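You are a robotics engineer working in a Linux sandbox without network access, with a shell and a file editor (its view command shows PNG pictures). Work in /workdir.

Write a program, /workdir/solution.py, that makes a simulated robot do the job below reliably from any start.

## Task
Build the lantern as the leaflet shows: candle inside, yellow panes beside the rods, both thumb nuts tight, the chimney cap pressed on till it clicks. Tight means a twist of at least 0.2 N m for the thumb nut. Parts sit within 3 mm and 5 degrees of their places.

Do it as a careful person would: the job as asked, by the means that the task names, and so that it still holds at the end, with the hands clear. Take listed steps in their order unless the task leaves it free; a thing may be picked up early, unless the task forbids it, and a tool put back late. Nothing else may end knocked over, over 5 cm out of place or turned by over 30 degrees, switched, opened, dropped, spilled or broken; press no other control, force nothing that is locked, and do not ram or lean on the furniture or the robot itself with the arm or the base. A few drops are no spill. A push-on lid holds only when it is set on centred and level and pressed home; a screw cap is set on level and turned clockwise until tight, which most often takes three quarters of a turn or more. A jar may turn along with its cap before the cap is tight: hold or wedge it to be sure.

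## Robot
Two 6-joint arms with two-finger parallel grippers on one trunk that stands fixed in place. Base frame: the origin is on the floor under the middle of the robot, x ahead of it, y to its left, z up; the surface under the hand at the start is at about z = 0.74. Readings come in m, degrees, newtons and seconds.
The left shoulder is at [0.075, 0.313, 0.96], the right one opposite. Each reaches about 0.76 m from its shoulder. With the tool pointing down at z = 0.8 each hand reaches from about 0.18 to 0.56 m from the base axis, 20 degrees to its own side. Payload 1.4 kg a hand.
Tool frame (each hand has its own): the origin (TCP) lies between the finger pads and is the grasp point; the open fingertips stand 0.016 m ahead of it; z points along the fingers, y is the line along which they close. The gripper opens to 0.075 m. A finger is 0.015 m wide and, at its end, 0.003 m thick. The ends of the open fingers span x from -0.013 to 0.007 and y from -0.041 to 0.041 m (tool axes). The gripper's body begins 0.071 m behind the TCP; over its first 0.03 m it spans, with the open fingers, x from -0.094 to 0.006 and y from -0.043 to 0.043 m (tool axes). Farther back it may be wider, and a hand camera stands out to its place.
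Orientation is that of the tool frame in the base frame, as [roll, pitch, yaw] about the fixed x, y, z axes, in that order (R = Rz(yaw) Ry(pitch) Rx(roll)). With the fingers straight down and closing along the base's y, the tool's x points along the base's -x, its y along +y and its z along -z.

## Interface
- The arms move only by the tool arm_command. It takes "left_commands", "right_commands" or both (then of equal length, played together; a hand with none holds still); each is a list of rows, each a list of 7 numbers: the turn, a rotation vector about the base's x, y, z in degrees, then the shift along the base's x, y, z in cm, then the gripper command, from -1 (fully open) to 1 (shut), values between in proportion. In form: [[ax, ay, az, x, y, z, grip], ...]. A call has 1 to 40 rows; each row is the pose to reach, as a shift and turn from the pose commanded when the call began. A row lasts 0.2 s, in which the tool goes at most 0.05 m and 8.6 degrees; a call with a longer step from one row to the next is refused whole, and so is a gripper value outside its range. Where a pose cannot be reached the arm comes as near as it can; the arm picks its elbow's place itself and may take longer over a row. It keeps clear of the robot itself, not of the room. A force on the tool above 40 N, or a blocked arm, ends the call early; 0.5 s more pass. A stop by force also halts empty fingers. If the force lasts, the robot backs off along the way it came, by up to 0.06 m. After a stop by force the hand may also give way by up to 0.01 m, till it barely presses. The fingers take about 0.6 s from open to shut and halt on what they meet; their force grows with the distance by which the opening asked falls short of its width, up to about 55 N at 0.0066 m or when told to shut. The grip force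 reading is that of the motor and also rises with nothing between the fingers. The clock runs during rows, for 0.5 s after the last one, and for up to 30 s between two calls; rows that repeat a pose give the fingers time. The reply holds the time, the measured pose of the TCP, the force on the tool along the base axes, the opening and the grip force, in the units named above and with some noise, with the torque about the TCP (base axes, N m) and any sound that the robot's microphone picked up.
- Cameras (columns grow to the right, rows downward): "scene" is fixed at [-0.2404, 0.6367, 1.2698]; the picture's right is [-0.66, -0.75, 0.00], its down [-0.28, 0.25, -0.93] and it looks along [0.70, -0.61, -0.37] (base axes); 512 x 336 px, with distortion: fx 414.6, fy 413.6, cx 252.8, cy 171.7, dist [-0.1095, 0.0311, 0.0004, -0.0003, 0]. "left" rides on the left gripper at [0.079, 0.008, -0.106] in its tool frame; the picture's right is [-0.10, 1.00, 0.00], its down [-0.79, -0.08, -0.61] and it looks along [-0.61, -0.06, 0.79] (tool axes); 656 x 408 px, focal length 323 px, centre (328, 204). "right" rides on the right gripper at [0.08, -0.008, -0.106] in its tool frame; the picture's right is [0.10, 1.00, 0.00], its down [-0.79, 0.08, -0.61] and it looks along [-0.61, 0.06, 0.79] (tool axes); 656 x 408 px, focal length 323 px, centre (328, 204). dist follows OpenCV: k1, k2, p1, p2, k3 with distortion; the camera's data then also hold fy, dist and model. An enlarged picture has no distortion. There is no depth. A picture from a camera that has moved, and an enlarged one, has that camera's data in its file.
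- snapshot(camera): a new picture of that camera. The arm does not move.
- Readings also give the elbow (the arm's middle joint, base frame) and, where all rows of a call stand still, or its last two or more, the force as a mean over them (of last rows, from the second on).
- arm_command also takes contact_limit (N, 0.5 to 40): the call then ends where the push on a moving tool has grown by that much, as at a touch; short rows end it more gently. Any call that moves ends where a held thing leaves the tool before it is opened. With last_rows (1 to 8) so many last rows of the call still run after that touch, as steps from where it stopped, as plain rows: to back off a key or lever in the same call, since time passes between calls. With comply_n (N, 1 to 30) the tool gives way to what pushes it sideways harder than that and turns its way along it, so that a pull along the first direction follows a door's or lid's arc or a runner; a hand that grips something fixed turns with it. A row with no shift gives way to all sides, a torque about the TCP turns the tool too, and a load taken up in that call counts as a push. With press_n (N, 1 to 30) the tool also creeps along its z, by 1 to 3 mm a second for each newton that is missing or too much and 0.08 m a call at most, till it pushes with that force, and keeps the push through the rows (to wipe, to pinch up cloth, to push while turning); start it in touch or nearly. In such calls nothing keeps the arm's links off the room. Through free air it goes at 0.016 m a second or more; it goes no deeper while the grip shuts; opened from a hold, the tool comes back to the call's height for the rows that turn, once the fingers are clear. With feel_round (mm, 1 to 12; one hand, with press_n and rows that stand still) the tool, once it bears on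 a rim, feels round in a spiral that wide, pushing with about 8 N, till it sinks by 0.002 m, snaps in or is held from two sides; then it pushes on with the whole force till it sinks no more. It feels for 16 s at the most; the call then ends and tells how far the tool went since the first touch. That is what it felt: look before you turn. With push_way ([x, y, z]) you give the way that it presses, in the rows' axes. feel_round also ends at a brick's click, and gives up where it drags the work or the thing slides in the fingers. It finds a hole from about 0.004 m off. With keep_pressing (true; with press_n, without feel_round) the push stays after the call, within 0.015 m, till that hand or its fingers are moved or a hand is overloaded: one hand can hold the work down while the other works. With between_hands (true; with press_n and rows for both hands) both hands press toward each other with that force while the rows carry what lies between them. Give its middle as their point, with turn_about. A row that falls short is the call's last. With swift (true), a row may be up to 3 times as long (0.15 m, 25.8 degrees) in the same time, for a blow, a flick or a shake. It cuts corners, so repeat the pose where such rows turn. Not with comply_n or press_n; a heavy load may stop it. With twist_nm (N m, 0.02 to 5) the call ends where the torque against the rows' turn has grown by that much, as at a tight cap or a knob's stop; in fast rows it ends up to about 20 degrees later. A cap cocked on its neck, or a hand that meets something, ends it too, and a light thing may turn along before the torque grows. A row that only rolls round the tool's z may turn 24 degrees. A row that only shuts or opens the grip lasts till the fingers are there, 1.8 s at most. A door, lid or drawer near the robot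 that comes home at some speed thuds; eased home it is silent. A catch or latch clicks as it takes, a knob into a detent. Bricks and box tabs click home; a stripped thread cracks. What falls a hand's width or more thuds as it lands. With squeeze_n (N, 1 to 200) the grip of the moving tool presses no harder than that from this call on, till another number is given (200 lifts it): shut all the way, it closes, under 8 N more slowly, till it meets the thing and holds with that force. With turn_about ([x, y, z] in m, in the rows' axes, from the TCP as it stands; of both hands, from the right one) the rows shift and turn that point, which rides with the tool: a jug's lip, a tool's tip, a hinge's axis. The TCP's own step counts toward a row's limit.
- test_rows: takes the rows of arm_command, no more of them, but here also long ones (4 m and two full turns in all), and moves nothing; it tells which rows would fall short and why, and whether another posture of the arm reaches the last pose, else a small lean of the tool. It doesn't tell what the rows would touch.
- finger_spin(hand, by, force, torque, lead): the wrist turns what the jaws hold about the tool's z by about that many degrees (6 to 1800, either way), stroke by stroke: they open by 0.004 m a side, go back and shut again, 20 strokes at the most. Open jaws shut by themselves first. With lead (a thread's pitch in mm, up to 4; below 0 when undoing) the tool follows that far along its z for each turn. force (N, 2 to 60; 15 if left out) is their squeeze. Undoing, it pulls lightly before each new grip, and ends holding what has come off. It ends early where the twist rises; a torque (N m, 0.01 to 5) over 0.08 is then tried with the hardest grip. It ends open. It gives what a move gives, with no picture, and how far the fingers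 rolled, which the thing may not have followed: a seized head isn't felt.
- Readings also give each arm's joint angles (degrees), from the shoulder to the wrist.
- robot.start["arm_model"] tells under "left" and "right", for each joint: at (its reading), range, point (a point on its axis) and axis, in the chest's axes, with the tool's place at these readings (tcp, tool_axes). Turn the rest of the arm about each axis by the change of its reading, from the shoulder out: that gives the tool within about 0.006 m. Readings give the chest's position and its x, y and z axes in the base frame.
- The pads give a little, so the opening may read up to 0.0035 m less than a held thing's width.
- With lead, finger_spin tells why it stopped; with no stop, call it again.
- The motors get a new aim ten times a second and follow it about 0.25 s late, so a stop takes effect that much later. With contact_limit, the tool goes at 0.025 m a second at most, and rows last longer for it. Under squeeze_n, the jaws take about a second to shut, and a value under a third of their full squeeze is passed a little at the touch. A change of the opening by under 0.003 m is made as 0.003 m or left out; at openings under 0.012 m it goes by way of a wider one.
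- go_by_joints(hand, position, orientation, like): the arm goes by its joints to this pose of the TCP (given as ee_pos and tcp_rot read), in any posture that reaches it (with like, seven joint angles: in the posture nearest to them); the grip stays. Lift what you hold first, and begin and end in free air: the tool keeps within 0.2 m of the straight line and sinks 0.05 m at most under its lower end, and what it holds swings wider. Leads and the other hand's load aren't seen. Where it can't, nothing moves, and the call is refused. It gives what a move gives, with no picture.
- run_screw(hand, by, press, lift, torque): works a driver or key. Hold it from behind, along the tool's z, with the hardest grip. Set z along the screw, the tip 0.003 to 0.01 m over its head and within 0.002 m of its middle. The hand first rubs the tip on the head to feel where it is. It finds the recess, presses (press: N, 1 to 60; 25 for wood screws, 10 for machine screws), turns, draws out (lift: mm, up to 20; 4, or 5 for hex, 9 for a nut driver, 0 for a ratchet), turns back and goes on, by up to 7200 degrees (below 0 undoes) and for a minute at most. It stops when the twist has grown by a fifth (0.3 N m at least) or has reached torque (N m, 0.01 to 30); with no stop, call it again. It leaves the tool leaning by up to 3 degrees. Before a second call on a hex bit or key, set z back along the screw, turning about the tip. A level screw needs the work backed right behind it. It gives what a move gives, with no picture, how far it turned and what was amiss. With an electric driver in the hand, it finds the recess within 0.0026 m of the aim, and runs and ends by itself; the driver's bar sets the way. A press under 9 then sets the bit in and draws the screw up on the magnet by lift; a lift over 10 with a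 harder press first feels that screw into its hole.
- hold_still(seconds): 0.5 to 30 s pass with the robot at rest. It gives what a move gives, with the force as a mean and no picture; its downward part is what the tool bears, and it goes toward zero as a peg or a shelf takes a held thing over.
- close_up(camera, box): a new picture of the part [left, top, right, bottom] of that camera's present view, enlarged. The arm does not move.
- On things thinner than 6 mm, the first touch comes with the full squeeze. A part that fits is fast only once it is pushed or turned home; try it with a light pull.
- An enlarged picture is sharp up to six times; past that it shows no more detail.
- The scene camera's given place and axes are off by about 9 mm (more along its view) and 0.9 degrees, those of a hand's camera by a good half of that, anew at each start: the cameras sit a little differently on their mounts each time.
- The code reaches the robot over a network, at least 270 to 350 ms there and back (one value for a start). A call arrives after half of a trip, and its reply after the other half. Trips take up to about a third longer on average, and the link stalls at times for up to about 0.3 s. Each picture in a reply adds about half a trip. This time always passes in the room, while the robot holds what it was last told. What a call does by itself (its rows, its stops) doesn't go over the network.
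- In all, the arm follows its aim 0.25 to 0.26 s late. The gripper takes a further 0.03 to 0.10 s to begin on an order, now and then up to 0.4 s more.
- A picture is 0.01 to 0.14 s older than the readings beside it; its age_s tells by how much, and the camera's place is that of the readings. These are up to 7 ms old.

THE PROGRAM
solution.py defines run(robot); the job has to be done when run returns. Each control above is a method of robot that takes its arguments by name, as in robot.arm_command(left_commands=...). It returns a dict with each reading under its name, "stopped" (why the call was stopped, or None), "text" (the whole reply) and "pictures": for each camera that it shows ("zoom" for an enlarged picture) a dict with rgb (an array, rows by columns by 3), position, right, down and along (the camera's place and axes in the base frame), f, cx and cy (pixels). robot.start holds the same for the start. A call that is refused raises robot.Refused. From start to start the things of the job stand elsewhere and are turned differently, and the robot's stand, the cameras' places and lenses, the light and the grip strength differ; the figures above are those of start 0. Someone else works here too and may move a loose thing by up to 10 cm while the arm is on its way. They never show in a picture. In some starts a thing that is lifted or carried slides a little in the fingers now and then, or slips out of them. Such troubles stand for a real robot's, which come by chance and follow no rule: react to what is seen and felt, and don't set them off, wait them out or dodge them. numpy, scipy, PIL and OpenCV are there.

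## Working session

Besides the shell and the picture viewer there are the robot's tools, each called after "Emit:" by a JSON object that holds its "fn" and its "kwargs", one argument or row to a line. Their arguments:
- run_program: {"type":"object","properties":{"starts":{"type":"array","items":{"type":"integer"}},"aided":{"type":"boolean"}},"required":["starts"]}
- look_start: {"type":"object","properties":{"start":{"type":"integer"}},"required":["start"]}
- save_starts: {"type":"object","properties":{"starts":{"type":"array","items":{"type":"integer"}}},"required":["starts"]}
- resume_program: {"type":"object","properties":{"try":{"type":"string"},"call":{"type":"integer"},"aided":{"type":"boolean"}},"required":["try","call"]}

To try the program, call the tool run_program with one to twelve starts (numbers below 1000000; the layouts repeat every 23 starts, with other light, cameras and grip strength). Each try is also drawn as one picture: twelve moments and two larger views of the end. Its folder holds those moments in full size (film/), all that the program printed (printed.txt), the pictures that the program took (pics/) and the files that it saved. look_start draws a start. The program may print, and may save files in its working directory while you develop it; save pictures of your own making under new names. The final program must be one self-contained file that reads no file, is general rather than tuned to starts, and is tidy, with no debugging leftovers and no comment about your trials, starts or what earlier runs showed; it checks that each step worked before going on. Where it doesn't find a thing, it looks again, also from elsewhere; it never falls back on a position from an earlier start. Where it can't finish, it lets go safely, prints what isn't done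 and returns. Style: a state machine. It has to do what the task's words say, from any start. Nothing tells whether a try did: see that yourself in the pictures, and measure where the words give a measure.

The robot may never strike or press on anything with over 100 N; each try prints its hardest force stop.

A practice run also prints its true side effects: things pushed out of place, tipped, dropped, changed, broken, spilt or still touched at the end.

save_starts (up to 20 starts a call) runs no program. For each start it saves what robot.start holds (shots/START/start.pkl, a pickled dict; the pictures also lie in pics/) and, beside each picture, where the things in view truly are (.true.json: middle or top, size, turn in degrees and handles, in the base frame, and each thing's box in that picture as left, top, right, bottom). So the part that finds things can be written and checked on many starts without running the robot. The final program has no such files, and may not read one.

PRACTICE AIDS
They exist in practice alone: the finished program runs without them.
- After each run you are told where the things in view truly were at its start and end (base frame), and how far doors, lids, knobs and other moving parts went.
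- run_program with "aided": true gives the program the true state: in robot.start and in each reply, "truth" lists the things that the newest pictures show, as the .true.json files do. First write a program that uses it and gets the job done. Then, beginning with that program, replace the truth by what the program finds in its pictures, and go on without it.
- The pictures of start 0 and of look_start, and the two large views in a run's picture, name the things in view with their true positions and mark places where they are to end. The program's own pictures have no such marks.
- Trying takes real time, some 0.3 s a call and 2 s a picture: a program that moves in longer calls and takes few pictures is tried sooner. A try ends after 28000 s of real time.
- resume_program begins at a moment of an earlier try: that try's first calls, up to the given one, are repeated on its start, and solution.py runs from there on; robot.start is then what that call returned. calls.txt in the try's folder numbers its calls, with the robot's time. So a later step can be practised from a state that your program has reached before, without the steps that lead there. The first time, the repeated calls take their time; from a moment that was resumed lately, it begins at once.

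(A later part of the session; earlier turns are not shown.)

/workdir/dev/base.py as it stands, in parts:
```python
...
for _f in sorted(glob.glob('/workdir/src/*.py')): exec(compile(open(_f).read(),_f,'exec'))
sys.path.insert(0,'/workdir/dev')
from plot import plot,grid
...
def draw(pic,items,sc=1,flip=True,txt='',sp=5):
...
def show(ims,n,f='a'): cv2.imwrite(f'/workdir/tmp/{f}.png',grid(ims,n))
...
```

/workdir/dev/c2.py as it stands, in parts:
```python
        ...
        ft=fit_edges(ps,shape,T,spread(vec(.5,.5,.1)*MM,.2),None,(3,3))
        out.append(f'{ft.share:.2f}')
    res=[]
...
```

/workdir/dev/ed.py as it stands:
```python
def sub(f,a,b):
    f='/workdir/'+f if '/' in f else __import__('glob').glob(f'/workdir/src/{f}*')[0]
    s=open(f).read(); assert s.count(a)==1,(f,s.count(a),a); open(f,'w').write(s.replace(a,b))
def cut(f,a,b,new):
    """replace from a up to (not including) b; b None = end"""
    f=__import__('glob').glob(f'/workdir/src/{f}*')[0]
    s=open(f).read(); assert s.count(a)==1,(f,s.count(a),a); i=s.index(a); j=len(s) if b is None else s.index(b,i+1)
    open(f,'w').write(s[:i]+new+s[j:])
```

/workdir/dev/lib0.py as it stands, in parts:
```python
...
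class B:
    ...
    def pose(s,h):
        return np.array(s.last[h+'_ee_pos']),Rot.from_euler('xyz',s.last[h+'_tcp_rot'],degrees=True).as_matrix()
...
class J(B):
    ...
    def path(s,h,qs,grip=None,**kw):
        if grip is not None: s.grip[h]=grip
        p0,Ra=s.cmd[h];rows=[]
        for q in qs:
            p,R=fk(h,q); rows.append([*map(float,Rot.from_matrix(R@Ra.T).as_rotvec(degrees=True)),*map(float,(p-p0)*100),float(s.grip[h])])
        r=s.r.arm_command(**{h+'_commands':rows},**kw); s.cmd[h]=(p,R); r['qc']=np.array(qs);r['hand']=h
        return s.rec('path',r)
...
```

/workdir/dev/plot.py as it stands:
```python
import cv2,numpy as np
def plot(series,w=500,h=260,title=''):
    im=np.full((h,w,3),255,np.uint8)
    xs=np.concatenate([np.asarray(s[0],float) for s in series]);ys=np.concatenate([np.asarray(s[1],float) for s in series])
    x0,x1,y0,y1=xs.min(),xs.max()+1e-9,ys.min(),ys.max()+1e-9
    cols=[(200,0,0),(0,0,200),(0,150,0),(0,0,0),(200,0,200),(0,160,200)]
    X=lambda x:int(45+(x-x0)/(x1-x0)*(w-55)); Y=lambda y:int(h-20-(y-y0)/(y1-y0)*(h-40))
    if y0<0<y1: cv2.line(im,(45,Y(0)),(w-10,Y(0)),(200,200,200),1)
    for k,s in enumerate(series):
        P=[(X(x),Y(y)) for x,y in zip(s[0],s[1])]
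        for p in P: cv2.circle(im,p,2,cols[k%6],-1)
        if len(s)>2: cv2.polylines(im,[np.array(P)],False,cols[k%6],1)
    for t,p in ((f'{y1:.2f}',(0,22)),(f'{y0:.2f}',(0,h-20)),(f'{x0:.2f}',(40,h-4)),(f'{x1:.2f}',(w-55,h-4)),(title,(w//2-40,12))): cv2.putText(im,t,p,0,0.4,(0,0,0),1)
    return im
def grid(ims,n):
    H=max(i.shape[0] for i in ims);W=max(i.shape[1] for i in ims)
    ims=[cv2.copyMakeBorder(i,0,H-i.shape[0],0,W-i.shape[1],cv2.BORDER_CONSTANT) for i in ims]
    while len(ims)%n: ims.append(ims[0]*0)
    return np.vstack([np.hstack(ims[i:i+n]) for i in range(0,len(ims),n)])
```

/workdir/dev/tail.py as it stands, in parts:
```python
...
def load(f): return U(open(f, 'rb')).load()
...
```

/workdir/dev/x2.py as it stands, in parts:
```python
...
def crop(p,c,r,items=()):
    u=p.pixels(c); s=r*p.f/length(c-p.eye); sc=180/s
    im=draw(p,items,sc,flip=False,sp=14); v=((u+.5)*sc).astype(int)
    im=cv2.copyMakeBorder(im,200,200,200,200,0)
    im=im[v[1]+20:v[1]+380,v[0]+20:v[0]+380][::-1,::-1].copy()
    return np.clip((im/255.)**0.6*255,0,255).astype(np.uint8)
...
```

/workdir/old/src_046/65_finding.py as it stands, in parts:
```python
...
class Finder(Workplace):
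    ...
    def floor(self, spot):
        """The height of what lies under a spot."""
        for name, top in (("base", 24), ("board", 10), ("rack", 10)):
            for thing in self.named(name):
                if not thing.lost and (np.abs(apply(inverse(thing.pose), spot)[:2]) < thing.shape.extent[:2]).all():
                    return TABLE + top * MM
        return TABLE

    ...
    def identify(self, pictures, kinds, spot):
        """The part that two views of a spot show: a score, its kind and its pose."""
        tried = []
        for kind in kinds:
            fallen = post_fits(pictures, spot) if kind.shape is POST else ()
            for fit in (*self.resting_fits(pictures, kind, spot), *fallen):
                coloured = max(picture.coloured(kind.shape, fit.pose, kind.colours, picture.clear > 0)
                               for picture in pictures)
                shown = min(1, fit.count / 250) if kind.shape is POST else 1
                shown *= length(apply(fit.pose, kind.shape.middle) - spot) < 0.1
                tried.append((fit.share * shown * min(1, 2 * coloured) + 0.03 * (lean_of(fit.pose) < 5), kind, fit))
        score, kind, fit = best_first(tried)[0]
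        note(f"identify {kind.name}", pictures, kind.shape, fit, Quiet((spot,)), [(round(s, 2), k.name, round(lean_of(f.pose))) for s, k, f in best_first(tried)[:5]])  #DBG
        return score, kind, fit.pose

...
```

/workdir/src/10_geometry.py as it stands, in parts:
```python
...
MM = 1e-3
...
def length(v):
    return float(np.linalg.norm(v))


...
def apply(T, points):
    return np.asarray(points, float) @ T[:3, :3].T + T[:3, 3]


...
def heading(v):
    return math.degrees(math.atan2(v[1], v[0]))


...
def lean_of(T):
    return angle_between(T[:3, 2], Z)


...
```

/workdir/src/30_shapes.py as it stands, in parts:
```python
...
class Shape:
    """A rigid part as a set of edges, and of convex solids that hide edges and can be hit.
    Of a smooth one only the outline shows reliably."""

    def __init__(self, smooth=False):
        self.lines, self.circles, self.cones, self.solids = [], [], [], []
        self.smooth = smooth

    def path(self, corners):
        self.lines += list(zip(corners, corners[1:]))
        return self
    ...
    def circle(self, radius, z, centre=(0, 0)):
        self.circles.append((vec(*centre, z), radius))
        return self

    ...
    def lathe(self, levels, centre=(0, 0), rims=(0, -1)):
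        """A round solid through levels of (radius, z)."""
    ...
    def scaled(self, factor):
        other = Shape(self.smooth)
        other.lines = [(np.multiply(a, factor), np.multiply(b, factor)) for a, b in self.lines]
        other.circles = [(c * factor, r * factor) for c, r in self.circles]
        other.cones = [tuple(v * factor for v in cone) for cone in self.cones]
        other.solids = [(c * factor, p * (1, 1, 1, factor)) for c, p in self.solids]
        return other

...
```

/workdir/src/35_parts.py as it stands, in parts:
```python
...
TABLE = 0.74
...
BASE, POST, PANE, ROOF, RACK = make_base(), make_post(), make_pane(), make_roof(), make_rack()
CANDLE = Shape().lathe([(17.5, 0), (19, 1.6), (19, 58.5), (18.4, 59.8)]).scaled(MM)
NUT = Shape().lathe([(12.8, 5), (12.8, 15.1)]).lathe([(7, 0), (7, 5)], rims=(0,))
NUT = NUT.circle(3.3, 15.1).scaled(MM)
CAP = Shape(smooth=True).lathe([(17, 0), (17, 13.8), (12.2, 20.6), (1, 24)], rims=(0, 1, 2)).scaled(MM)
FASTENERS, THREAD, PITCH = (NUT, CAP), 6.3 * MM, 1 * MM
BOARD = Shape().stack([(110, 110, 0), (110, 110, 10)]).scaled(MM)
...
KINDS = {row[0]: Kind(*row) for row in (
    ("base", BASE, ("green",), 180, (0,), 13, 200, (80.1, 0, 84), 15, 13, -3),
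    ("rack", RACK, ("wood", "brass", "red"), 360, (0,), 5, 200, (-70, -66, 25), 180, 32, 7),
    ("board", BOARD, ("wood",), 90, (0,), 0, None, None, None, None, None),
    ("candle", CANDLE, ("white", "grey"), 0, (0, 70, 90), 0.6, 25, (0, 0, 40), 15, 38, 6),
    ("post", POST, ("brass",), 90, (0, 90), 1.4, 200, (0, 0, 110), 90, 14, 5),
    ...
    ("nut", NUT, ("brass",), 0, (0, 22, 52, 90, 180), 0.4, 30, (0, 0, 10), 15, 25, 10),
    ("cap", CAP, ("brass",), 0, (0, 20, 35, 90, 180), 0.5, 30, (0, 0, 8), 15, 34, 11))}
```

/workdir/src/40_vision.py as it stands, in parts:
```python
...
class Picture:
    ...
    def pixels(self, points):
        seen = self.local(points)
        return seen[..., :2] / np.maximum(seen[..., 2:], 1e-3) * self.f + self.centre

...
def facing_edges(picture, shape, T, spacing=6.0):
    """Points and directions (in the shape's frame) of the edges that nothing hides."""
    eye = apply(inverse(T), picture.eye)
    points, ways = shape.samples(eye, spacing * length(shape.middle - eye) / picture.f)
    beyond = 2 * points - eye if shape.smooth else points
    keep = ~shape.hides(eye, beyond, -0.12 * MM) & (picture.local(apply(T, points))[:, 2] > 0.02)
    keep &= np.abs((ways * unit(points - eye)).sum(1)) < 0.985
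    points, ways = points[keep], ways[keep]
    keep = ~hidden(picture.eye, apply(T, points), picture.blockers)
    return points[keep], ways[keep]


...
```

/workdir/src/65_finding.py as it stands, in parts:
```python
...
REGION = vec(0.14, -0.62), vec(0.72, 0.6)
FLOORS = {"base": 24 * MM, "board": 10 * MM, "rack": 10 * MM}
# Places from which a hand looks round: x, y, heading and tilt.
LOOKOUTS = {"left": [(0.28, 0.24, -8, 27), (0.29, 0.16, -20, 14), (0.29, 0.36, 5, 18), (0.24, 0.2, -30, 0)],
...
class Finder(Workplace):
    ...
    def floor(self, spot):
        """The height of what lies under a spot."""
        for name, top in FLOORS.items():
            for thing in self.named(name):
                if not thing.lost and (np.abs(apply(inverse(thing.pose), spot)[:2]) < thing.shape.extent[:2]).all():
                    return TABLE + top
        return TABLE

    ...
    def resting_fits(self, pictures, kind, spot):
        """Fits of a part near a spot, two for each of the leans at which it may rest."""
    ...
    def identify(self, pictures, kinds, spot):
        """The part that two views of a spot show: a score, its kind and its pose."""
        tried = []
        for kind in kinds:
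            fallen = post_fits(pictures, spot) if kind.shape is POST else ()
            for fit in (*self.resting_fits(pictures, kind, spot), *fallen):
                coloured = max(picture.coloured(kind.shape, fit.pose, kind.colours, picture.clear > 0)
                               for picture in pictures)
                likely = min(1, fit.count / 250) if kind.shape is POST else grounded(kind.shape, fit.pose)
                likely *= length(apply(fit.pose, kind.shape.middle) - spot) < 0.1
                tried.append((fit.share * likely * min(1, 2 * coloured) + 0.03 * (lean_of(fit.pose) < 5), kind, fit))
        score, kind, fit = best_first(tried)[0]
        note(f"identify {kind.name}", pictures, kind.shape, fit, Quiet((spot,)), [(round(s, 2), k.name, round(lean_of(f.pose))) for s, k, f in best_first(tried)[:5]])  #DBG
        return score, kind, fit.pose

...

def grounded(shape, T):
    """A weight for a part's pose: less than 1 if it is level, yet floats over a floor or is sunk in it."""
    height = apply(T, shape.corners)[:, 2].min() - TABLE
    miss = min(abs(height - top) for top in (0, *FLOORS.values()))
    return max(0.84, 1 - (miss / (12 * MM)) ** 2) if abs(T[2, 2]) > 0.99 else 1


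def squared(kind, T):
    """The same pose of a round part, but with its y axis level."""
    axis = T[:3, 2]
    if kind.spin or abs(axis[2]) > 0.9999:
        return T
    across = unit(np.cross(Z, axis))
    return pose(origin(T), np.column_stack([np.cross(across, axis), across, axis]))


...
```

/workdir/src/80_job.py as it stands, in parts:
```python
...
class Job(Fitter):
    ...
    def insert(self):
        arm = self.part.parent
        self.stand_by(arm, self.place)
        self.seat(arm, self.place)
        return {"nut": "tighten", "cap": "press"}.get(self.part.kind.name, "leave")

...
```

```bash
cd /workdir; cat dev/v.py; grep -a "identify" runs/048_start232/trace.txt | sed -n 5,60p | cut -c1-230; echo; grep -a "identify\|candidates" runs/048_start235/trace.txt | sed -n 10,40p | cut -c1-230
```

```text
"""v.py RUN ncols scale pattern... : draws saved fits"""
from base import *
ims=[]
for run in sys.argv[1].split(','):
  for d in sorted(glob.glob(f'/workdir/runs/{run}')):
    for pat in sys.argv[4:]:
        for f in sorted(glob.glob(f'{d}/dbg/*{pat}*.pkl')):
            label,ps,shape,fit,more,tr=load(f)
            for p in ps:
                items=[(shape,fit.pose)] if fit else []
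                ims.append(draw(p,items,float(sys.argv[3]),txt=d.split('start')[-1]+' '+os.path.basename(f)[:-4]+(f' {fit.share:.2f}' if fit else '')))
show(ims,int(sys.argv[2]))
88 t197 identify nut share 0.94 n 292 [[ 342.  -288.4  754.6] yaw -89.5 lean 90.0]  [(0.94, 'nut', 90), (0.72, 'nut', 90), (0.48, 'nut', 51), (0.46, 'nut', 19), (0.44, 'nut', 19)]
123 t283 identify cap share 0.97 n 230 [[ 377.4 -403.3  767.6] yaw -180.0 lean 179.5]  [(np.float64(0.89), 'cap', 179), (np.float64(0.68), 'cap', 1), (0.57, 'cap', 82), (0.54, 'cap', 84), (0.42, 'cap', 35)]
146 t341 identify cap share 0.63 n 197 [[ 376.8 -405.3  752.3] yaw 171.0 lean 34.3]  [(0.63, 'cap', 34), (0.52, 'cap', 34), (0.5, 'cap', 95), (0.49, 'cap', 91), (np.float64(0.49), 'cap', 0)]
150 t349 identify cap share 0.72 n 233 [[ 376.6 -402.8  750.6] yaw 179.1 lean 25.3]  [(0.72, 'cap', 25), (0.56, 'cap', 33), (0.54, 'cap', 35), (0.51, 'cap', 89), (0.5, 'cap', 19)]
158 t363 identify cap share 0.51 n 266 [[ 365.1 -407.3  756.6] yaw 101.6 lean 91.3]  [(0.51, 'cap', 91), (0.5, 'cap', 36), (0.49, 'cap', 22), (np.float64(0.49), 'cap', 1), (0.48, 'cap', 18)]
164 t373 identify cap share 0.58 n 235 [[ 377.3 -409.9  749.1] yaw 154.5 lean 33.0]  [(0.58, 'cap', 33), (0.56, 'cap', 93), (0.54, 'cap', 18), (0.53, 'cap', 19), (0.51, 'cap', 98)]
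174 t391 identify cap share 0.57 n 183 [[ 380.8 -411.4  746.8] yaw 163.5 lean 34.7]  [(0.57, 'cap', 35), (0.56, 'cap', 20), (0.52, 'cap', 82), (np.float64(0.51), 'cap', 180), (0.51, 'cap', 33)]
182 t406 identify cap share 0.52 n 276 [[ 380.1 -409.   752.9] yaw 132.4 lean 76.6]  [(0.52, 'cap', 77), (0.46, 'cap', 84), (0.45, 'cap', 47), (0.42, 'cap', 30), (np.float64(0.41), 'cap', 179)]
190 t418 identify cap share 0.52 n 261 [[ 372.8 -404.8  749.3] yaw 2.1 lean 17.7]  [(0.52, 'cap', 18), (0.45, 'cap', 93), (np.float64(0.41), 'cap', 180), (np.float64(0.38), 'cap', 0), (0.37, 'cap', 13)]
196 t429 identify cap share 0.60 n 219 [[ 380.6 -407.5  748. ] yaw 140.6 lean 34.1]  [(0.6, 'cap', 34), (np.float64(0.54), 'cap', 0), (0.53, 'cap', 19), (np.float64(0.53), 'cap', 180), (0.53, 'cap', 17)]
200 t440 identify cap share 0.68 n 235 [[ 374.6 -405.1  751. ] yaw 154.6 lean 20.5]  [(0.68, 'cap', 20), (0.57, 'cap', 92), (0.51, 'cap', 19), (0.5, 'cap', 31), (0.5, 'cap', 34)]
214 t469 identify cap share 0.62 n 186 [[ 376.6 -410.   747.7] yaw 153.2 lean 29.1]  [(0.62, 'cap', 29), (0.61, 'cap', 34), (0.52, 'cap', 86), (0.49, 'cap', 96), (np.float64(0.47), 'cap', 0)]
218 t479 identify cap share 0.61 n 216 [[ 383.4 -398.9  751.6] yaw -157.4 lean 82.1]  [(0.61, 'cap', 82), (0.57, 'cap', 36), (0.52, 'cap', 105), (np.float64(0.51), 'cap', 0), (0.49, 'cap', 17)]
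226 t497 identify cap share 0.59 n 225 [[ 372.7 -409.3  748.8] yaw 24.0 lean 19.1]  [(0.59, 'cap', 19), (0.56, 'cap', 28), (np.float64(0.56), 'cap', 0), (0.53, 'cap', 91), (0.48, 'cap', 18)]
232 t508 identify cap share 0.64 n 189 [[ 378.2 -410.6  746.7] yaw 151.0 lean 31.1]  [(0.64, 'cap', 31), (0.61, 'cap', 103), (0.6, 'cap', 20), (0.59, 'cap', 23), (np.float64(0.57), 'cap', 0)]
236 t517 identify cap share 0.58 n 252 [[ 373.1 -404.6  751.7] yaw -156.0 lean 25.4]  [(0.58, 'cap', 25), (0.53, 'cap', 33), (0.49, 'cap', 16), (0.49, 'cap', 87), (0.48, 'cap', 89)]
250 t545 identify cap share 0.65 n 196 [[ 381.8 -409.8  747.3] yaw 146.8 lean 35.8]  [(0.65, 'cap', 36), (0.62, 'cap', 34), (0.52, 'cap', 28), (np.float64(0.51), 'cap', 0), (0.46, 'cap', 78)]
254 t552 identify cap share 0.54 n 210 [[ 370.8 -407.1  752.3] yaw 28.4 lean 84.9]  [(0.54, 'cap', 85), (0.53, 'cap', 20), (0.53, 'cap', 18), (0.52, 'cap', 92), (np.float64(0.47), 'cap', 180)]
262 t569 identify cap share 0.62 n 232 [[ 378.8 -408.1  750.1] yaw 141.9 lean 32.8]  [(0.62, 'cap', 33), (np.float64(0.59), 'cap', 0), (0.54, 'cap', 18), (np.float64(0.5), 'cap', 179), (0.49, 'cap', 87)]
266 t578 identify cap share 0.79 n 207 [[ 371.8 -405.2  749.9] yaw -150.9 lean 20.0]  [(0.79, 'cap', 20), (0.75, 'cap', 15), (0.75, 'cap', 17), (np.float64(0.57), 'cap', 180), (0.56, 'cap', 89)]
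298 t644 identify cap share 0.32 n 211 [[ 411.6 -274.8  759.8] yaw 6.1 lean 88.3]  [(0.32, 'cap', 88), (0.29, 'cap', 95), (0.27, 'cap', 34), (0.27, 'cap', 22), (0.26, 'cap', 34)]
304 t656 identify cap share 0.97 n 228 [[ 437.7 -258.9  742.3] yaw -0.1 lean 0.3]  [(np.float64(0.97), 'cap', 0), (np.float64(0.88), 'cap', 3), (0.68, 'cap', 180), (0.68, 'cap', 28), (0.64, 'cap', 82)]
310 t665 identify cap share 0.88 n 190 [[ 439.1 -257.5  741.2] yaw 1.3 lean 0.5]  [(np.float64(0.9), 'cap', 1), (np.float64(0.78), 'cap', 4), (np.float64(0.69), 'cap', 5), (0.65, 'cap', 180), (0.62, 'cap', 27)]
316 t675 identify cap share 0.83 n 207 [[ 439.3 -258.6  740. ] yaw -0.7 lean 0.8]  [(np.float64(0.86), 'cap', 1), (0.56, 'cap', 180), (0.52, 'cap', 22), (0.5, 'cap', 16), (0.45, 'cap', 85)]
322 t687 identify cap share 0.69 n 217 [[ 439.3 -256.2  738.2] yaw 0.7 lean 0.7]  [(np.float64(0.7), 'cap', 1), (0.53, 'cap', 180), (0.52, 'cap', 10), (0.48, 'cap', 81), (0.41, 'cap', 20)]
326 t695 identify cap share 0.98 n 176 [[ 437.6 -256.8  743.2] yaw 96.6 lean 1.8]  [(np.float64(0.96), 'cap', 2), (np.float64(0.92), 'cap', 0), (np.float64(0.81), 'cap', 6), (0.63, 'cap', 84), (0.62, 'cap', 180)]
345 t735 identify nut share 0.10 n 280 [[ 357.1 -248.1  765.1] yaw -0.0 lean 0.5]  [(np.float64(0.03), 'nut', 1), (np.float64(0.0), 'nut', 23), (np.float64(0.0), 'nut', 28), (np.float64(0.0), 'nut', 43), (np.float64(0.0), 'nut', 5
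353 t749 identify nut share 0.86 n 232 [[ 348.8 -194.7  737.9] yaw 0.0 lean 0.2]  [(np.float64(0.87), 'nut', 0), (np.float64(0.83), 'nut', 180), (0.53, 'nut', 52), (0.51, 'nut', 16), (0.49, 'nut', 52)]
372 t790 identify cap share 0.03 n 248 [[ 368.  -381.3  747.6] yaw 0.0 lean 0.0]  [(np.float64(0.03), 'cap', 0), (np.float64(0.0), 'cap', 14), (np.float64(0.0), 'cap', 24), (np.float64(0.0), 'cap', 35), (np.float64(0.0), 'cap', 32
380 t804 identify cap share 0.98 n 234 [[ 422.  -469.5  744.2] yaw 148.3 lean 5.2]  [(np.float64(0.93), 'cap', 5), (np.float64(0.92), 'cap', 4), (np.float64(0.91), 'cap', 5), (0.69, 'cap', 177), (0.64, 'cap', 77)]
399 t845 identify nut share 0.13 n 231 [[ 378.7 -245.8  734.4] yaw 0.3 lean 0.3]  [(np.float64(0.03), 'nut', 0), (np.float64(0.0), 'nut', 23), (np.float64(0.0), 'nut', 20), (np.float64(0.0), 'nut', 49), (np.float64(0.0), 'nut', 56
411 t868 identify nut share 0.97 n 258 [[ 296.6 -273.   754.2] yaw 107.6 lean 90.3]  [(0.97, 'nut', 90), (0.95, 'nut', 90), (0.5, 'nut', 29), (0.5, 'nut', 27), (0.46, 'nut', 45)]
428 t909 identify nut share 0.94 n 250 [[ 300.6 -275.5  754.1] yaw -2.2 lean 89.9]  [(0.94, 'nut', 90), (0.61, 'nut', 93), (0.47, 'nut', 21), (0.45, 'nut', 50), (0.42, 'nut', 18)]

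73 t161 identify candle share 0.24 n 370 [[421.9 188.4 753.2] yaw 136.9 lean 73.5]  [(0.24, 'candle', 73), (np.float64(0.12), 'candle', 1), (np.float64(0.05), 'candle', 89), (np.float64(0.05), 'candle', 79), (np.float64(0.02), 'ca
75 t164 candidates ['candle'] [(0.5, [343.0, -2.0, 770.0]), (0.29, [552.0, -412.0, 768.0]), (0.27, [453.0, 273.0, 768.0]), (0.27, [368.0, 34.0, 768.0]), (0.25, [474.0, -407.0, 768.0])]
79 t173 identify candle share 0.82 n 360 [[342.5  -5.2 741.5] yaw -0.3 lean 0.4]  [(np.float64(0.84), 'candle', 0), (0.1, 'candle', 77), (0.09, 'candle', 74), (0.06, 'candle', 91), (0.03, 'candle', 72)]
161 t398 identify cap share 0.60 n 254 [[ 357.6 -208.5  764.2] yaw -179.0 lean 179.1]  [(np.float64(0.6), 'cap', 179), (np.float64(0.58), 'cap', 1), (0.4, 'cap', 19), (0.4, 'cap', 26), (0.37, 'cap', 34)]
165 t410 identify cap share 0.96 n 235 [[ 357.8 -207.2  766.1] yaw 180.0 lean 179.4]  [(np.float64(0.93), 'cap', 179), (np.float64(0.73), 'cap', 1), (0.44, 'cap', 94), (0.44, 'cap', 37), (0.4, 'cap', 39)]
183 t454 identify cap share 0.45 n 237 [[ 423.  -244.   765.9] yaw 180.0 lean 179.5]  [(np.float64(0.44), 'cap', 180), (0.43, 'cap', 88), (np.float64(0.42), 'cap', 0), (0.38, 'cap', 87), (0.34, 'cap', 8)]
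185 t459 candidates ['cap'] [(0.44, [426.0, -242.0, 757.0])]
189 t466 identify cap share 0.49 n 234 [[ 422.4 -244.6  765.3] yaw -179.9 lean 179.2]  [(np.float64(0.49), 'cap', 179), (0.47, 'cap', 89), (np.float64(0.44), 'cap', 1), (0.43, 'cap', 36), (0.38, 'cap', 20)]
191 t470 candidates ['cap'] [(0.53, [427.0, -241.0, 757.0])]
195 t476 identify cap share 0.48 n 255 [[ 420.9 -245.4  748.4] yaw -4.2 lean 0.7]  [(np.float64(0.5), 'cap', 1), (0.49, 'cap', 36), (np.float64(0.46), 'cap', 180), (0.46, 'cap', 88), (0.4, 'cap', 90)]
197 t480 candidates ['cap'] [(0.47, [431.0, -239.0, 752.0])]
199 t484 candidates ['cap'] [(0.49, [419.0, -242.0, 759.0])]
201 t490 candidates ['cap'] [(0.45, [425.0, -244.0, 757.0])]
203 t492 candidates ['cap'] [(0.46, [423.0, -245.0, 757.0]), (0.07, [411.0, -557.0, 757.0])]
207 t501 identify cap share 0.38 n 235 [[ 415.2 -572.6  739.2] yaw -93.4 lean 35.3]  [(np.float64(0.13), 'cap', 35), (np.float64(0.06), 'cap', 0), (np.float64(0.02), 'cap', 76), (np.float64(0.01), 'cap', 23), (np.float64(0.01), 'c
209 t505 candidates ['cap'] []
211 t509 candidates ['cap'] [(0.22, [414.0, -244.0, 757.0])]
215 t516 identify cap share 0.55 n 246 [[ 429.2 -242.8  759.2] yaw -35.9 lean 92.6]  [(0.55, 'cap', 93), (0.53, 'cap', 91), (np.float64(0.48), 'cap', 179), (np.float64(0.42), 'cap', 0), (0.37, 'cap', 11)]
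217 t521 candidates ['cap'] [(0.49, [427.0, -242.0, 757.0])]
221 t527 identify cap share 0.58 n 232 [[ 428.5 -242.1  758.3] yaw -87.0 lean 88.6]  [(0.58, 'cap', 89), (0.58, 'cap', 90), (np.float64(0.48), 'cap', 1), (np.float64(0.47), 'cap', 179), (0.45, 'cap', 36)]
223 t532 candidates ['cap'] [(0.51, [427.0, -241.0, 757.0])]
227 t538 identify cap share 0.47 n 269 [[ 429.5 -240.6  754.9] yaw -3.3 lean 93.1]  [(0.47, 'cap', 93), (0.43, 'cap', 93), (0.43, 'cap', 26), (np.float64(0.37), 'cap', 0), (np.float64(0.36), 'cap', 179)]
229 t542 candidates ['cap'] [(0.47, [420.0, -245.0, 757.0])]
231 t546 candidates ['cap'] [(0.47, [429.0, -242.0, 752.0])]
233 t548 candidates ['cap'] [(0.45, [426.0, -244.0, 757.0])]
235 t551 candidates ['cap'] [(0.47, [422.0, -246.0, 757.0]), (0.07, [426.0, -561.0, 757.0]), (0.05, [414.0, -537.0, 759.0])]
239 t560 identify cap share 0.15 n 221 [[ 427.9 -582.2  742.2] yaw -0.0 lean 0.2]  [(np.float64(0.06), 'cap', 0), (np.float64(0.03), 'cap', 41), (np.float64(0.03), 'cap', 180), (np.float64(0.02), 'cap', 34), (np.float64(0.01), 'ca
243 t569 identify cap share 0.11 n 222 [[ 413.7 -514.2  748.9] yaw -0.0 lean 0.1]  [(np.float64(0.03), 'cap', 0), (np.float64(0.0), 'cap', 22), (np.float64(0.0), 'cap', 27), (np.float64(0.0), 'cap', 35), (np.float64(0.0), 'cap', 3
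245 t573 candidates ['cap'] []
247 t577 candidates ['cap'] [(0.27, [415.0, -237.0, 757.0])]
251 t583 identify cap share 0.50 n 244 [[ 432.3 -239.4  755.5] yaw 35.1 lean 92.5]  [(0.5, 'cap', 92), (0.46, 'cap', 85), (0.42, 'cap', 46), (np.float64(0.42), 'cap', 0), (np.float64(0.41), 'cap', 179)]
```

```bash
cd /workdir; cat > dev/crop.py <<'EOF'
"""crop.py ncols RUN/NNN ... : crops round the spot of saved identify fits (plain)"""
from base import *
ims=[]
for a in sys.argv[2:]:
    r,n=a.split('/')
    f=glob.glob(f'/workdir/runs/{r}/dbg/{int(n):03d}_*.pkl')[0]
    label,ps,shape,fit,more,tr=load(f)
    for p in ps:
        c=apply(fit.pose,shape.middle); u=p.pixels(c); h=int(0.032*p.f/length(c-p.eye))
        im=cv2.getRectSubPix(p.rgb[:,:,::-1].copy(),(2*h,2*h),(float(u[0]),float(u[1])))
        im=cv2.resize(im,(240,240),interpolation=cv2.INTER_CUBIC)[::-1,::-1].copy()
        cv2.putText(im,a[4:],(3,14),0,0.45,(0,255,255),1); ims.append(im)
show(ims,int(sys.argv[1]))
EOF
cd dev; python3 crop.py 6 048_start232/123 048_start232/146 048_start232/266 048_start235/165 048_start235/183 048_start235/189 048_start235/215 048_start235/227 048_start232/304 048_start232/353 047_start242/488 047_start242/38
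```

```text
(no output)
```

View /workdir/tmp/a.png

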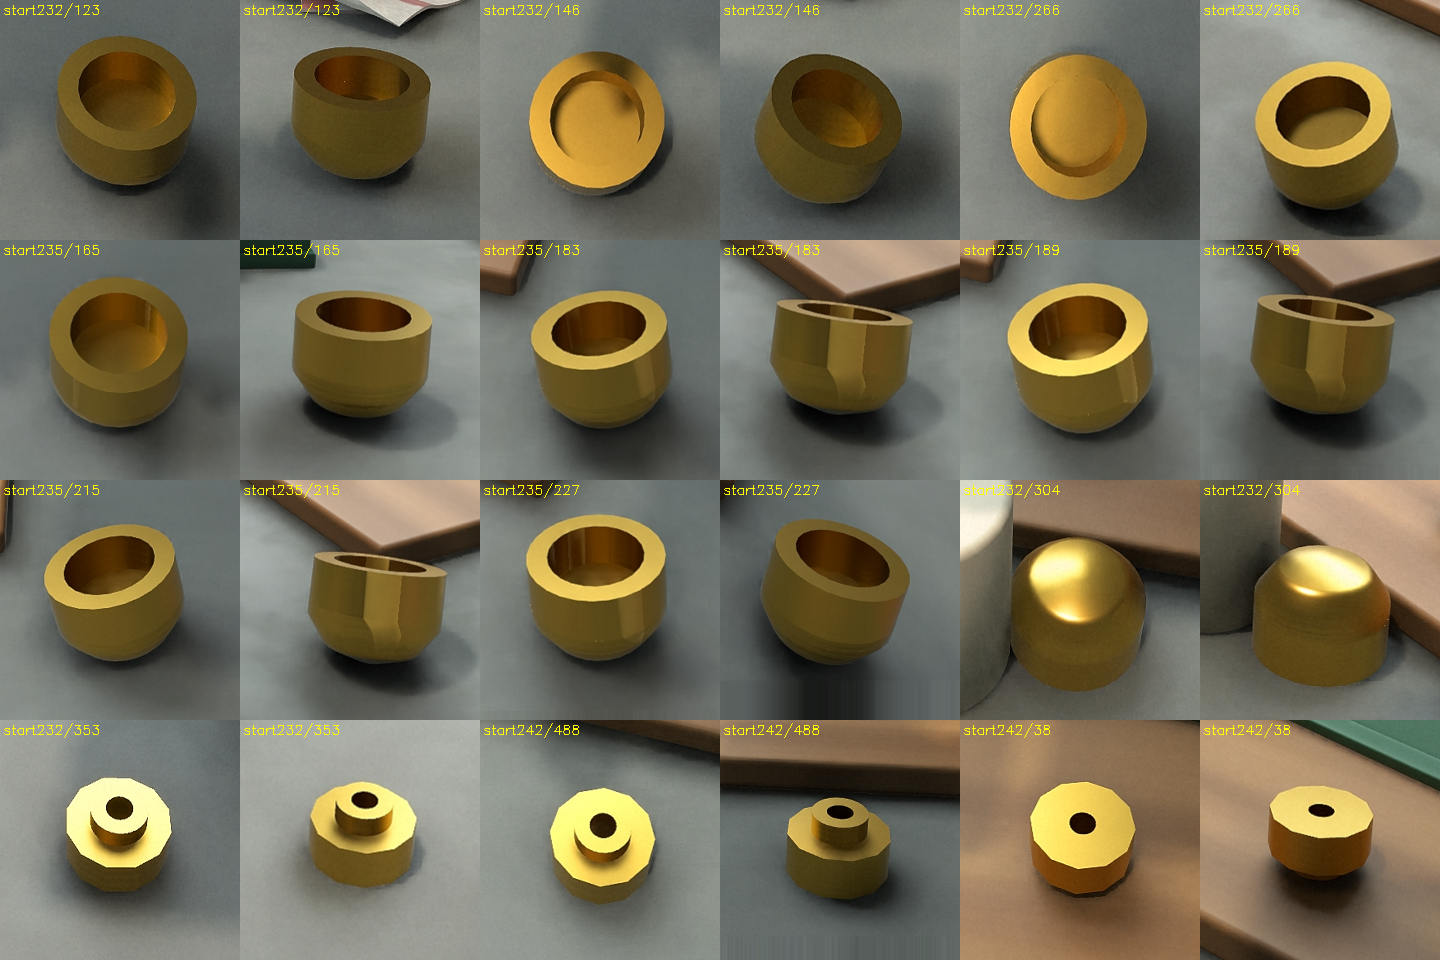

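```bash
cd /workdir
cat src/20_kinematics.py; python3 - <<'EOF'
import sys; sys.path.insert(0,'/workdir/dev')
from ed import *
sub('30','''    Of a smooth one only the outline shows reliably."""''','''    Of a smooth one only the outline and the underside show reliably."""''')
sub('40','''    beyond = 2 * points - eye if shape.smooth else points
''','''    beyond = points + (points - eye) * (shape.smooth & (points[:, 2:] > 0))
''')
sub('35','''NUT = Shape().lathe([(12.8, 5), (12.8, 15.1)]).lathe([(7, 0), (7, 5)], rims=(0,))
NUT = NUT.circle(3.3, 15.1).scaled(MM)
CAP = Shape(smooth=True).lathe([(17, 0), (17, 13.8), (12.2, 20.6), (1, 24)], rims=(0, 1, 2)).scaled(MM)
''','''NUT = Shape().lathe([(12.8, 5), (12.8, 15.1)]).lathe([(7, 0), (7, 5)])
NUT = NUT.circle(3.3, 0).circle(3.3, 15.1).scaled(MM)
CAP = Shape(smooth=True).lathe([(17, 0), (17, 13.8), (12.2, 20.6), (1, 24)], rims=(0, 1, 2))
CAP = CAP.circle(11.8, 0).scaled(MM)
''')
sub('35','(0, 20, 35, 90, 180), 0.5','(0, 20, 35, 90, 160, 180), 0.5')
EOF
cat > dev/idz3.py <<'EOF'
from base import *
ims=[]
for a in sys.argv[1:]:
    r,n=a.split('/')
    f=glob.glob(f'/workdir/runs/{r}/dbg/{int(n):03d}_*.pkl')[0]
    ck=max((g for g in glob.glob(f'/workdir/runs/{r}/ck/*.pkl') if int(os.path.basename(g)[:-4])<=max(int(n),50)),key=lambda g:int(os.path.basename(g)[:-4]))
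    job=load(ck)
    label,pics,shape,fit,more,tr=load(f); spot=more[0][0]; kind=KINDS[label.split()[1]]; out={}
    for ft in job.resting_fits(pics,kind,spot):
        l=round(lean_of(ft.pose)/10)*10; g=float(grounded(kind.shape,ft.pose))
        out[l]=max(out.get(l,(0,)),(round(ft.share*g+0.03*(l==0),2),round(ft.share,2),round(float(apply(ft.pose,kind.shape.corners)[:,2].min()-TABLE)*1e3,1)))
    print(a,kind.name,sorted(out.items(),key=lambda e:-e[1][0])[:3],flush=True)
EOF
cd dev; python3 idz3.py 048_start232/{123,146,150,158,164,174,182,190,196,266,304,353} 048_start235/{165,183,189,195,215,221,227} 047_start242/{488,492,496,500,504,508,38,42} 047_start243/{34,38,42} 047_start251/{34,38,42}
```

```text
# ---------------------------------------------------------------- arm kinematics

ROOTS = {"left": vec(0.06, 0.3, 0.96), "right": vec(0.06, -0.3, 0.96)}
SHOULDER_OUT, UPPER_ARM, FOREARM, WRIST_DROP = 0.02, 0.264, vec(0.245, 0, 0.06), 0.0739
WRIST_TO_TCP = vec(0.044, 0, 0.1663)
FINGERS_DOWN = np.diag([-1.0, 1.0, -1.0])
JOINT_LOW, JOINT_HIGH = vec(-84, -25, 30, -87, -87, -117), vec(84, 105, 150, 87, 87, 117)
JOINT_STRIDE = vec(3.5, 3.5, 4, 5, 6, 7)
JOINT_SPRING = np.radians(vec(80, 80, 80, 20, 10, 10))


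def tool_axes(yaw, tilt=0.0):
    """Fingers down with the camera behind them, then tipped forward and turned to a heading."""
    return turn(Z * yaw) @ turn(-Y * tilt) @ FINGERS_DOWN


def chain(hand, q):
    """The tool's pose, and a point on and the direction of each joint's axis."""
    plane = turn(Z * q[0])
    shoulder = ROOTS[hand] + plane[:, 0] * SHOULDER_OUT
    elbow = shoulder + toward(q[0], 90 - q[1]) * UPPER_ARM
    wrist = elbow + plane @ turn(Y * (q[1] + q[2] - 90)) @ FOREARM
    pitched = plane @ turn(Y * (q[1] + q[2] + q[3] - 180))
    centre = wrist - pitched[:, 2] * WRIST_DROP
    rolled = pitched @ turn(X * q[4])
    R = rolled @ turn(Z * q[5]) @ FINGERS_DOWN
    points = np.array([ROOTS[hand], shoulder, elbow, wrist, centre, centre])
    axes = np.array([Z, plane[:, 1], plane[:, 1], plane[:, 1], pitched[:, 0], rolled[:, 2]])
    return pose(centre + R @ WRIST_TO_TCP, R), points, axes


def forward(hand, q):
    return chain(hand, q)[0]


def backward(hand, T):
    """Joint angles for a pose of the tool; out of reach, the elbow comes out straight."""
    centre = T[:3, 3] - T[:3, :3] @ WRIST_TO_TCP - ROOTS[hand]
    bearing = heading(centre)
    M = turn(-Z * bearing) @ T[:3, :3] @ FINGERS_DOWN
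    pitch = math.atan2(M[0, 2], M[2, 2])
    out = math.hypot(centre[0], centre[1]) - SHOULDER_OUT + WRIST_DROP * math.sin(pitch)
    up = centre[2] + WRIST_DROP * math.cos(pitch)
    fore = math.hypot(FOREARM[0], FOREARM[2])
    cosine = (out ** 2 + up ** 2 - UPPER_ARM ** 2 - fore ** 2) / (2 * UPPER_ARM * fore)
    bend = math.acos(max(-1, min(1, cosine)))
    lift = math.atan2(out, up) - math.atan2(fore * math.sin(bend), UPPER_ARM + fore * math.cos(bend))
    elbow = bend + math.atan2(FOREARM[2], FOREARM[0])
    rest = (lift, elbow, pitch + math.pi - lift - elbow,
            math.asin(max(-1, min(1, -M[1, 2]))), math.atan2(M[1, 0], M[1, 1]))
    return np.r_[bearing, np.degrees(rest)]


def joint_room(q):
    """How far the joints are from their nearest limit."""
    return float(np.minimum(q - JOINT_LOW, JOINT_HIGH - q).min())


def limbs(hand, q):
    """Points along the forearm, the wrist and the gripper's body."""
    T, points, _ = chain(hand, q)
    knots = np.vstack([points[2:5], apply(T, (-0.044, 0, -0.08))])
    return np.linspace(knots[:-1], knots[1:], 7).reshape(-1, 3)


def fold_room(hand, q):
    """How far the hand's camera stays from its own upper arm."""
    T, points, _ = chain(hand, q)
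    return cdist([apply(T, (0.08, 0, -0.115))], np.linspace(*points[1:3], 14)).min() - 0.07


def joint_torques(hand, q, force, at):
    """What a force, acting at a point given in the tool's frame, puts on the joints."""
    T, points, axes = chain(hand, q)
    return (np.cross(apply(T, at) - points, force) * axes).sum(1)
048_start232/123 cap [(180, (0.86, 0.97, 4.1)), (0, (0.68, 0.66, 11.5)), (80, (0.57, 0.57, 2.2))]
048_start232/146 cap [(30, (0.63, 0.63, 2.8)), (160, (0.63, 0.63, 2.8)), (150, (0.51, 0.51, 2.7))]
048_start232/150 cap [(30, (0.72, 0.72, 3.3)), (160, (0.6, 0.6, -0.6)), (90, (0.51, 0.51, 1.9))]
048_start232/158 cap [(160, (0.63, 0.63, -1.5)), (40, (0.5, 0.5, -0.4)), (0, (0.49, 0.46, -0.8))]
048_start232/164 cap [(160, (0.95, 0.95, 4.3)), (30, (0.58, 0.58, -0.2)), (90, (0.56, 0.56, -0.3))]
048_start232/174 cap [(30, (0.57, 0.57, -2.8)), (20, (0.56, 0.56, -0.1)), (160, (0.53, 0.53, -2.0))]
048_start232/182 cap [(80, (0.52, 0.52, -3.6)), (50, (0.45, 0.45, -3.3)), (30, (0.42, 0.42, -1.8))]
048_start232/190 cap [(160, (0.7, 0.7, 0.9)), (20, (0.52, 0.52, 4.2)), (0, (0.38, 0.36, 8.0))]
048_start232/196 cap [(30, (0.6, 0.6, -1.6)), (0, (0.54, 0.54, 3.1)), (20, (0.53, 0.53, 1.4))]
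048_start232/266 cap [(160, (0.96, 0.96, 0.5)), (20, (0.79, 0.79, 4.1)), (180, (0.52, 0.52, 0.0))]
048_start232/304 cap [(0, (0.97, 0.97, 2.2)), (30, (0.68, 0.68, -3.9)), (80, (0.64, 0.64, -7.1))]
048_start232/353 nut [(0, (0.87, 0.86, -2.1)), (180, (0.85, 0.9, 2.7)), (50, (0.53, 0.53, -4.6))]
048_start235/165 cap [(180, (0.94, 0.97, 2.3)), (0, (0.73, 0.7, 11.0)), (90, (0.45, 0.45, -3.1))]
048_start235/183 cap [(160, (0.96, 0.96, 3.0)), (90, (0.43, 0.43, 2.0)), (0, (0.42, 0.39, 9.6))]
048_start235/189 cap [(160, (0.96, 0.96, 3.1)), (90, (0.47, 0.47, 2.1)), (0, (0.44, 0.42, 7.8))]
048_start235/195 cap [(160, (0.96, 0.96, 3.1)), (0, (0.5, 0.48, 8.2)), (40, (0.49, 0.49, -3.1))]
048_start235/215 cap [(160, (0.96, 0.96, 2.6)), (90, (0.55, 0.55, 1.6)), (0, (0.42, 0.4, 8.1))]
048_start235/221 cap [(160, (0.99, 0.99, 3.5)), (90, (0.58, 0.58, 1.4)), (0, (0.48, 0.46, 8.2))]
048_start235/227 cap [(160, (0.98, 0.98, 1.5)), (90, (0.47, 0.47, -2.8)), (30, (0.43, 0.43, -2.5))]
047_start242/488 nut [(180, (0.89, 0.89, -0.8)), (0, (0.68, 0.78, -5.6)), (20, (0.47, 0.47, -6.1))]
047_start242/492 nut [(180, (0.88, 0.88, -0.9)), (0, (0.67, 0.77, -5.0)), (90, (0.52, 0.52, -5.9))]
047_start242/496 nut [(180, (0.86, 0.87, -1.0)), (0, (0.66, 0.75, -5.9)), (30, (0.48, 0.48, -6.6))]
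047_start242/500 nut [(180, (0.9, 0.91, -0.9)), (0, (0.71, 0.81, -5.7)), (20, (0.51, 0.51, -5.7))]
047_start242/504 nut [(180, (0.89, 0.89, -0.6)), (0, (0.72, 0.82, -5.2)), (20, (0.48, 0.48, -6.1))]
047_start242/508 nut [(180, (0.86, 0.87, -0.6)), (0, (0.72, 0.82, -5.3)), (50, (0.55, 0.55, 5.4))]
047_start242/38 nut [(0, (0.97, 0.94, 10.1)), (180, (0.49, 0.58, 14.8)), (30, (0.43, 0.43, 7.3))]
047_start242/42 nut [(90, (0.93, 0.93, -0.7)), (20, (0.48, 0.48, 0.5)), (50, (0.47, 0.47, -1.0))]
047_start243/34 nut [(0, (0.95, 0.97, 12.7)), (180, (0.5, 0.59, 17.4)), (60, (0.4, 0.4, 11.1))]
047_start243/38 nut [(20, (0.92, 0.92, 2.3)), (40, (0.58, 0.58, 1.5)), (60, (0.46, 0.46, 0.3))]
047_start243/42 cap [(0, (0.91, 0.96, 13.5)), (10, (0.69, 0.69, 11.2)), (20, (0.62, 0.62, 10.5))]
047_start251/34 nut [(0, (0.91, 0.94, 6.8)), (180, (0.56, 0.56, 11.0)), (50, (0.38, 0.38, 3.5))]
047_start251/38 nut [(50, (0.92, 0.92, -0.1)), (30, (0.49, 0.49, 0.9)), (40, (0.45, 0.45, 0.4))]
047_start251/42 cap [(20, (0.94, 0.94, -2.6)), (30, (0.6, 0.6, -5.0)), (80, (0.49, 0.49, -7.7))]
```

```bash
cd /workdir; python3 - <<'EOF'
import sys; sys.path.insert(0,'/workdir/dev')
from ed import *
cut('65','def grounded(shape, T):','def squared','')
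sub('65','''FLOORS = {"base": 24 * MM, "board": 10 * MM, "rack": 10 * MM}
''','')
sub('65','''        for name, top in FLOORS.items():
''','''        for name, top in (("base", 24), ("board", 10), ("rack", 10)):
''')
sub('65','''                    return TABLE + top
''','''                    return TABLE + top * MM
''')
sub('65','''                likely = min(1, fit.count / 250) if kind.shape is POST else grounded(kind.shape, fit.pose)
                likely *= length(apply(fit.pose, kind.shape.middle) - spot) < 0.1
                tried.append((fit.share * likely * min(1, 2 * coloured) + 0.03 * (lean_of(fit.pose) < 5), kind, fit))
''','''                shown = min(1, fit.count / 250) if kind.shape is POST else 1
                shown *= length(apply(fit.pose, kind.shape.middle) - spot) < 0.1
                favour = 0.08 if upside_down(fit.pose) and fit.share > 0.76 else 0.03 * (lean_of(fit.pose) < 5)
                tried.append((fit.share * shown * min(1, 2 * coloured) + favour, kind, fit))
''')
sub('65','''        """The part that two views of a spot show: a score, its kind and its pose."""
''','''        """The part that two views of a spot show: a score, its kind and its pose. One that is
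        upside down is favoured, for it shows the edges of an upright one and more."""
''')
sub('65','''def squared(kind, T):''','''def upside_down(T):
    return lean_of(T) > 120


def squared(kind, T):''')
EOF
cat > dev/idz4.py <<'EOF'
from base import *
ims=[]
for a in sys.argv[1:]:
    r,n=a.split('/')
    f=glob.glob(f'/workdir/runs/{r}/dbg/{int(n):03d}_*.pkl')[0]
    ck=max((g for g in glob.glob(f'/workdir/runs/{r}/ck/*.pkl') if int(os.path.basename(g)[:-4])<=max(int(n),50)),key=lambda g:int(os.path.basename(g)[:-4]))
    job=load(ck)
    label,pics,shape,fit,more,tr=load(f); spot=more[0][0]; kind=KINDS[label.split()[1]]
    fits=[ft for ft in job.resting_fits(pics,kind,spot) if lean_of(ft.pose)>120]
    print(a,[(round(ft.share,2),round(lean_of(ft.pose)),round(heading(ft.pose[:3,2]))) for ft in fits],(spot*1e3).round())
    ft=max(fits,key=lambda f:f.share)
    for p in pics:
        im=draw(p,[(kind.shape,ft.pose)],1,flip=False)
        c=apply(ft.pose,shape.middle); u=p.pixels(c); h=int(0.032*p.f/length(c-p.eye))
        im=cv2.getRectSubPix(im,(2*h,2*h),(float(u[0]),float(u[1])))
        im=cv2.resize(im,(240,240),interpolation=cv2.INTER_CUBIC)[::-1,::-1].copy()
        cv2.putText(im,a[4:]+f' {ft.share:.2f}',(3,14),0,0.45,(0,255,255),1); ims.append(im)
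show(ims,6)
EOF
cd dev; python3 idz4.py 048_start232/{146,150,158,164,174,182,190,196,200}
```

```text
048_start232/146 [(0.51, 153, -17), (0.63, 159, -16), (0.37, 179, 29)] [ 352. -425.  752.]
048_start232/150 [(0.44, 160, 30), (0.6, 157, 7), (0.45, 179, 110)] [ 370. -406.  762.]
048_start232/158 [(0.63, 157, 7), (0.21, 161, -40), (0.44, 179, -22)] [ 376. -404.  757.]
048_start232/164 [(0.95, 160, 3), (0.95, 160, 3), (0.42, 179, -109)] [ 379. -406.  752.]
048_start232/174 [(0.53, 158, 0), (0.4, 158, 3), (0.48, 179, 82)] [ 365. -394.  759.]
048_start232/182 [(0.28, 164, -43), (0.31, 162, -59), (0.33, 179, 67)] [ 352. -425.  752.]
048_start232/190 [(0.57, 156, 6), (0.7, 157, 7), (0.36, 179, 7)] [ 374. -400.  759.]
048_start232/196 [(0.47, 159, 9), (0.45, 159, 0), (0.43, 179, 135)] [ 374. -402.  759.]
048_start232/200 [(0.61, 160, 13), (0.66, 159, 5), (0.42, 179, 43)] [ 375. -404.  758.]
```

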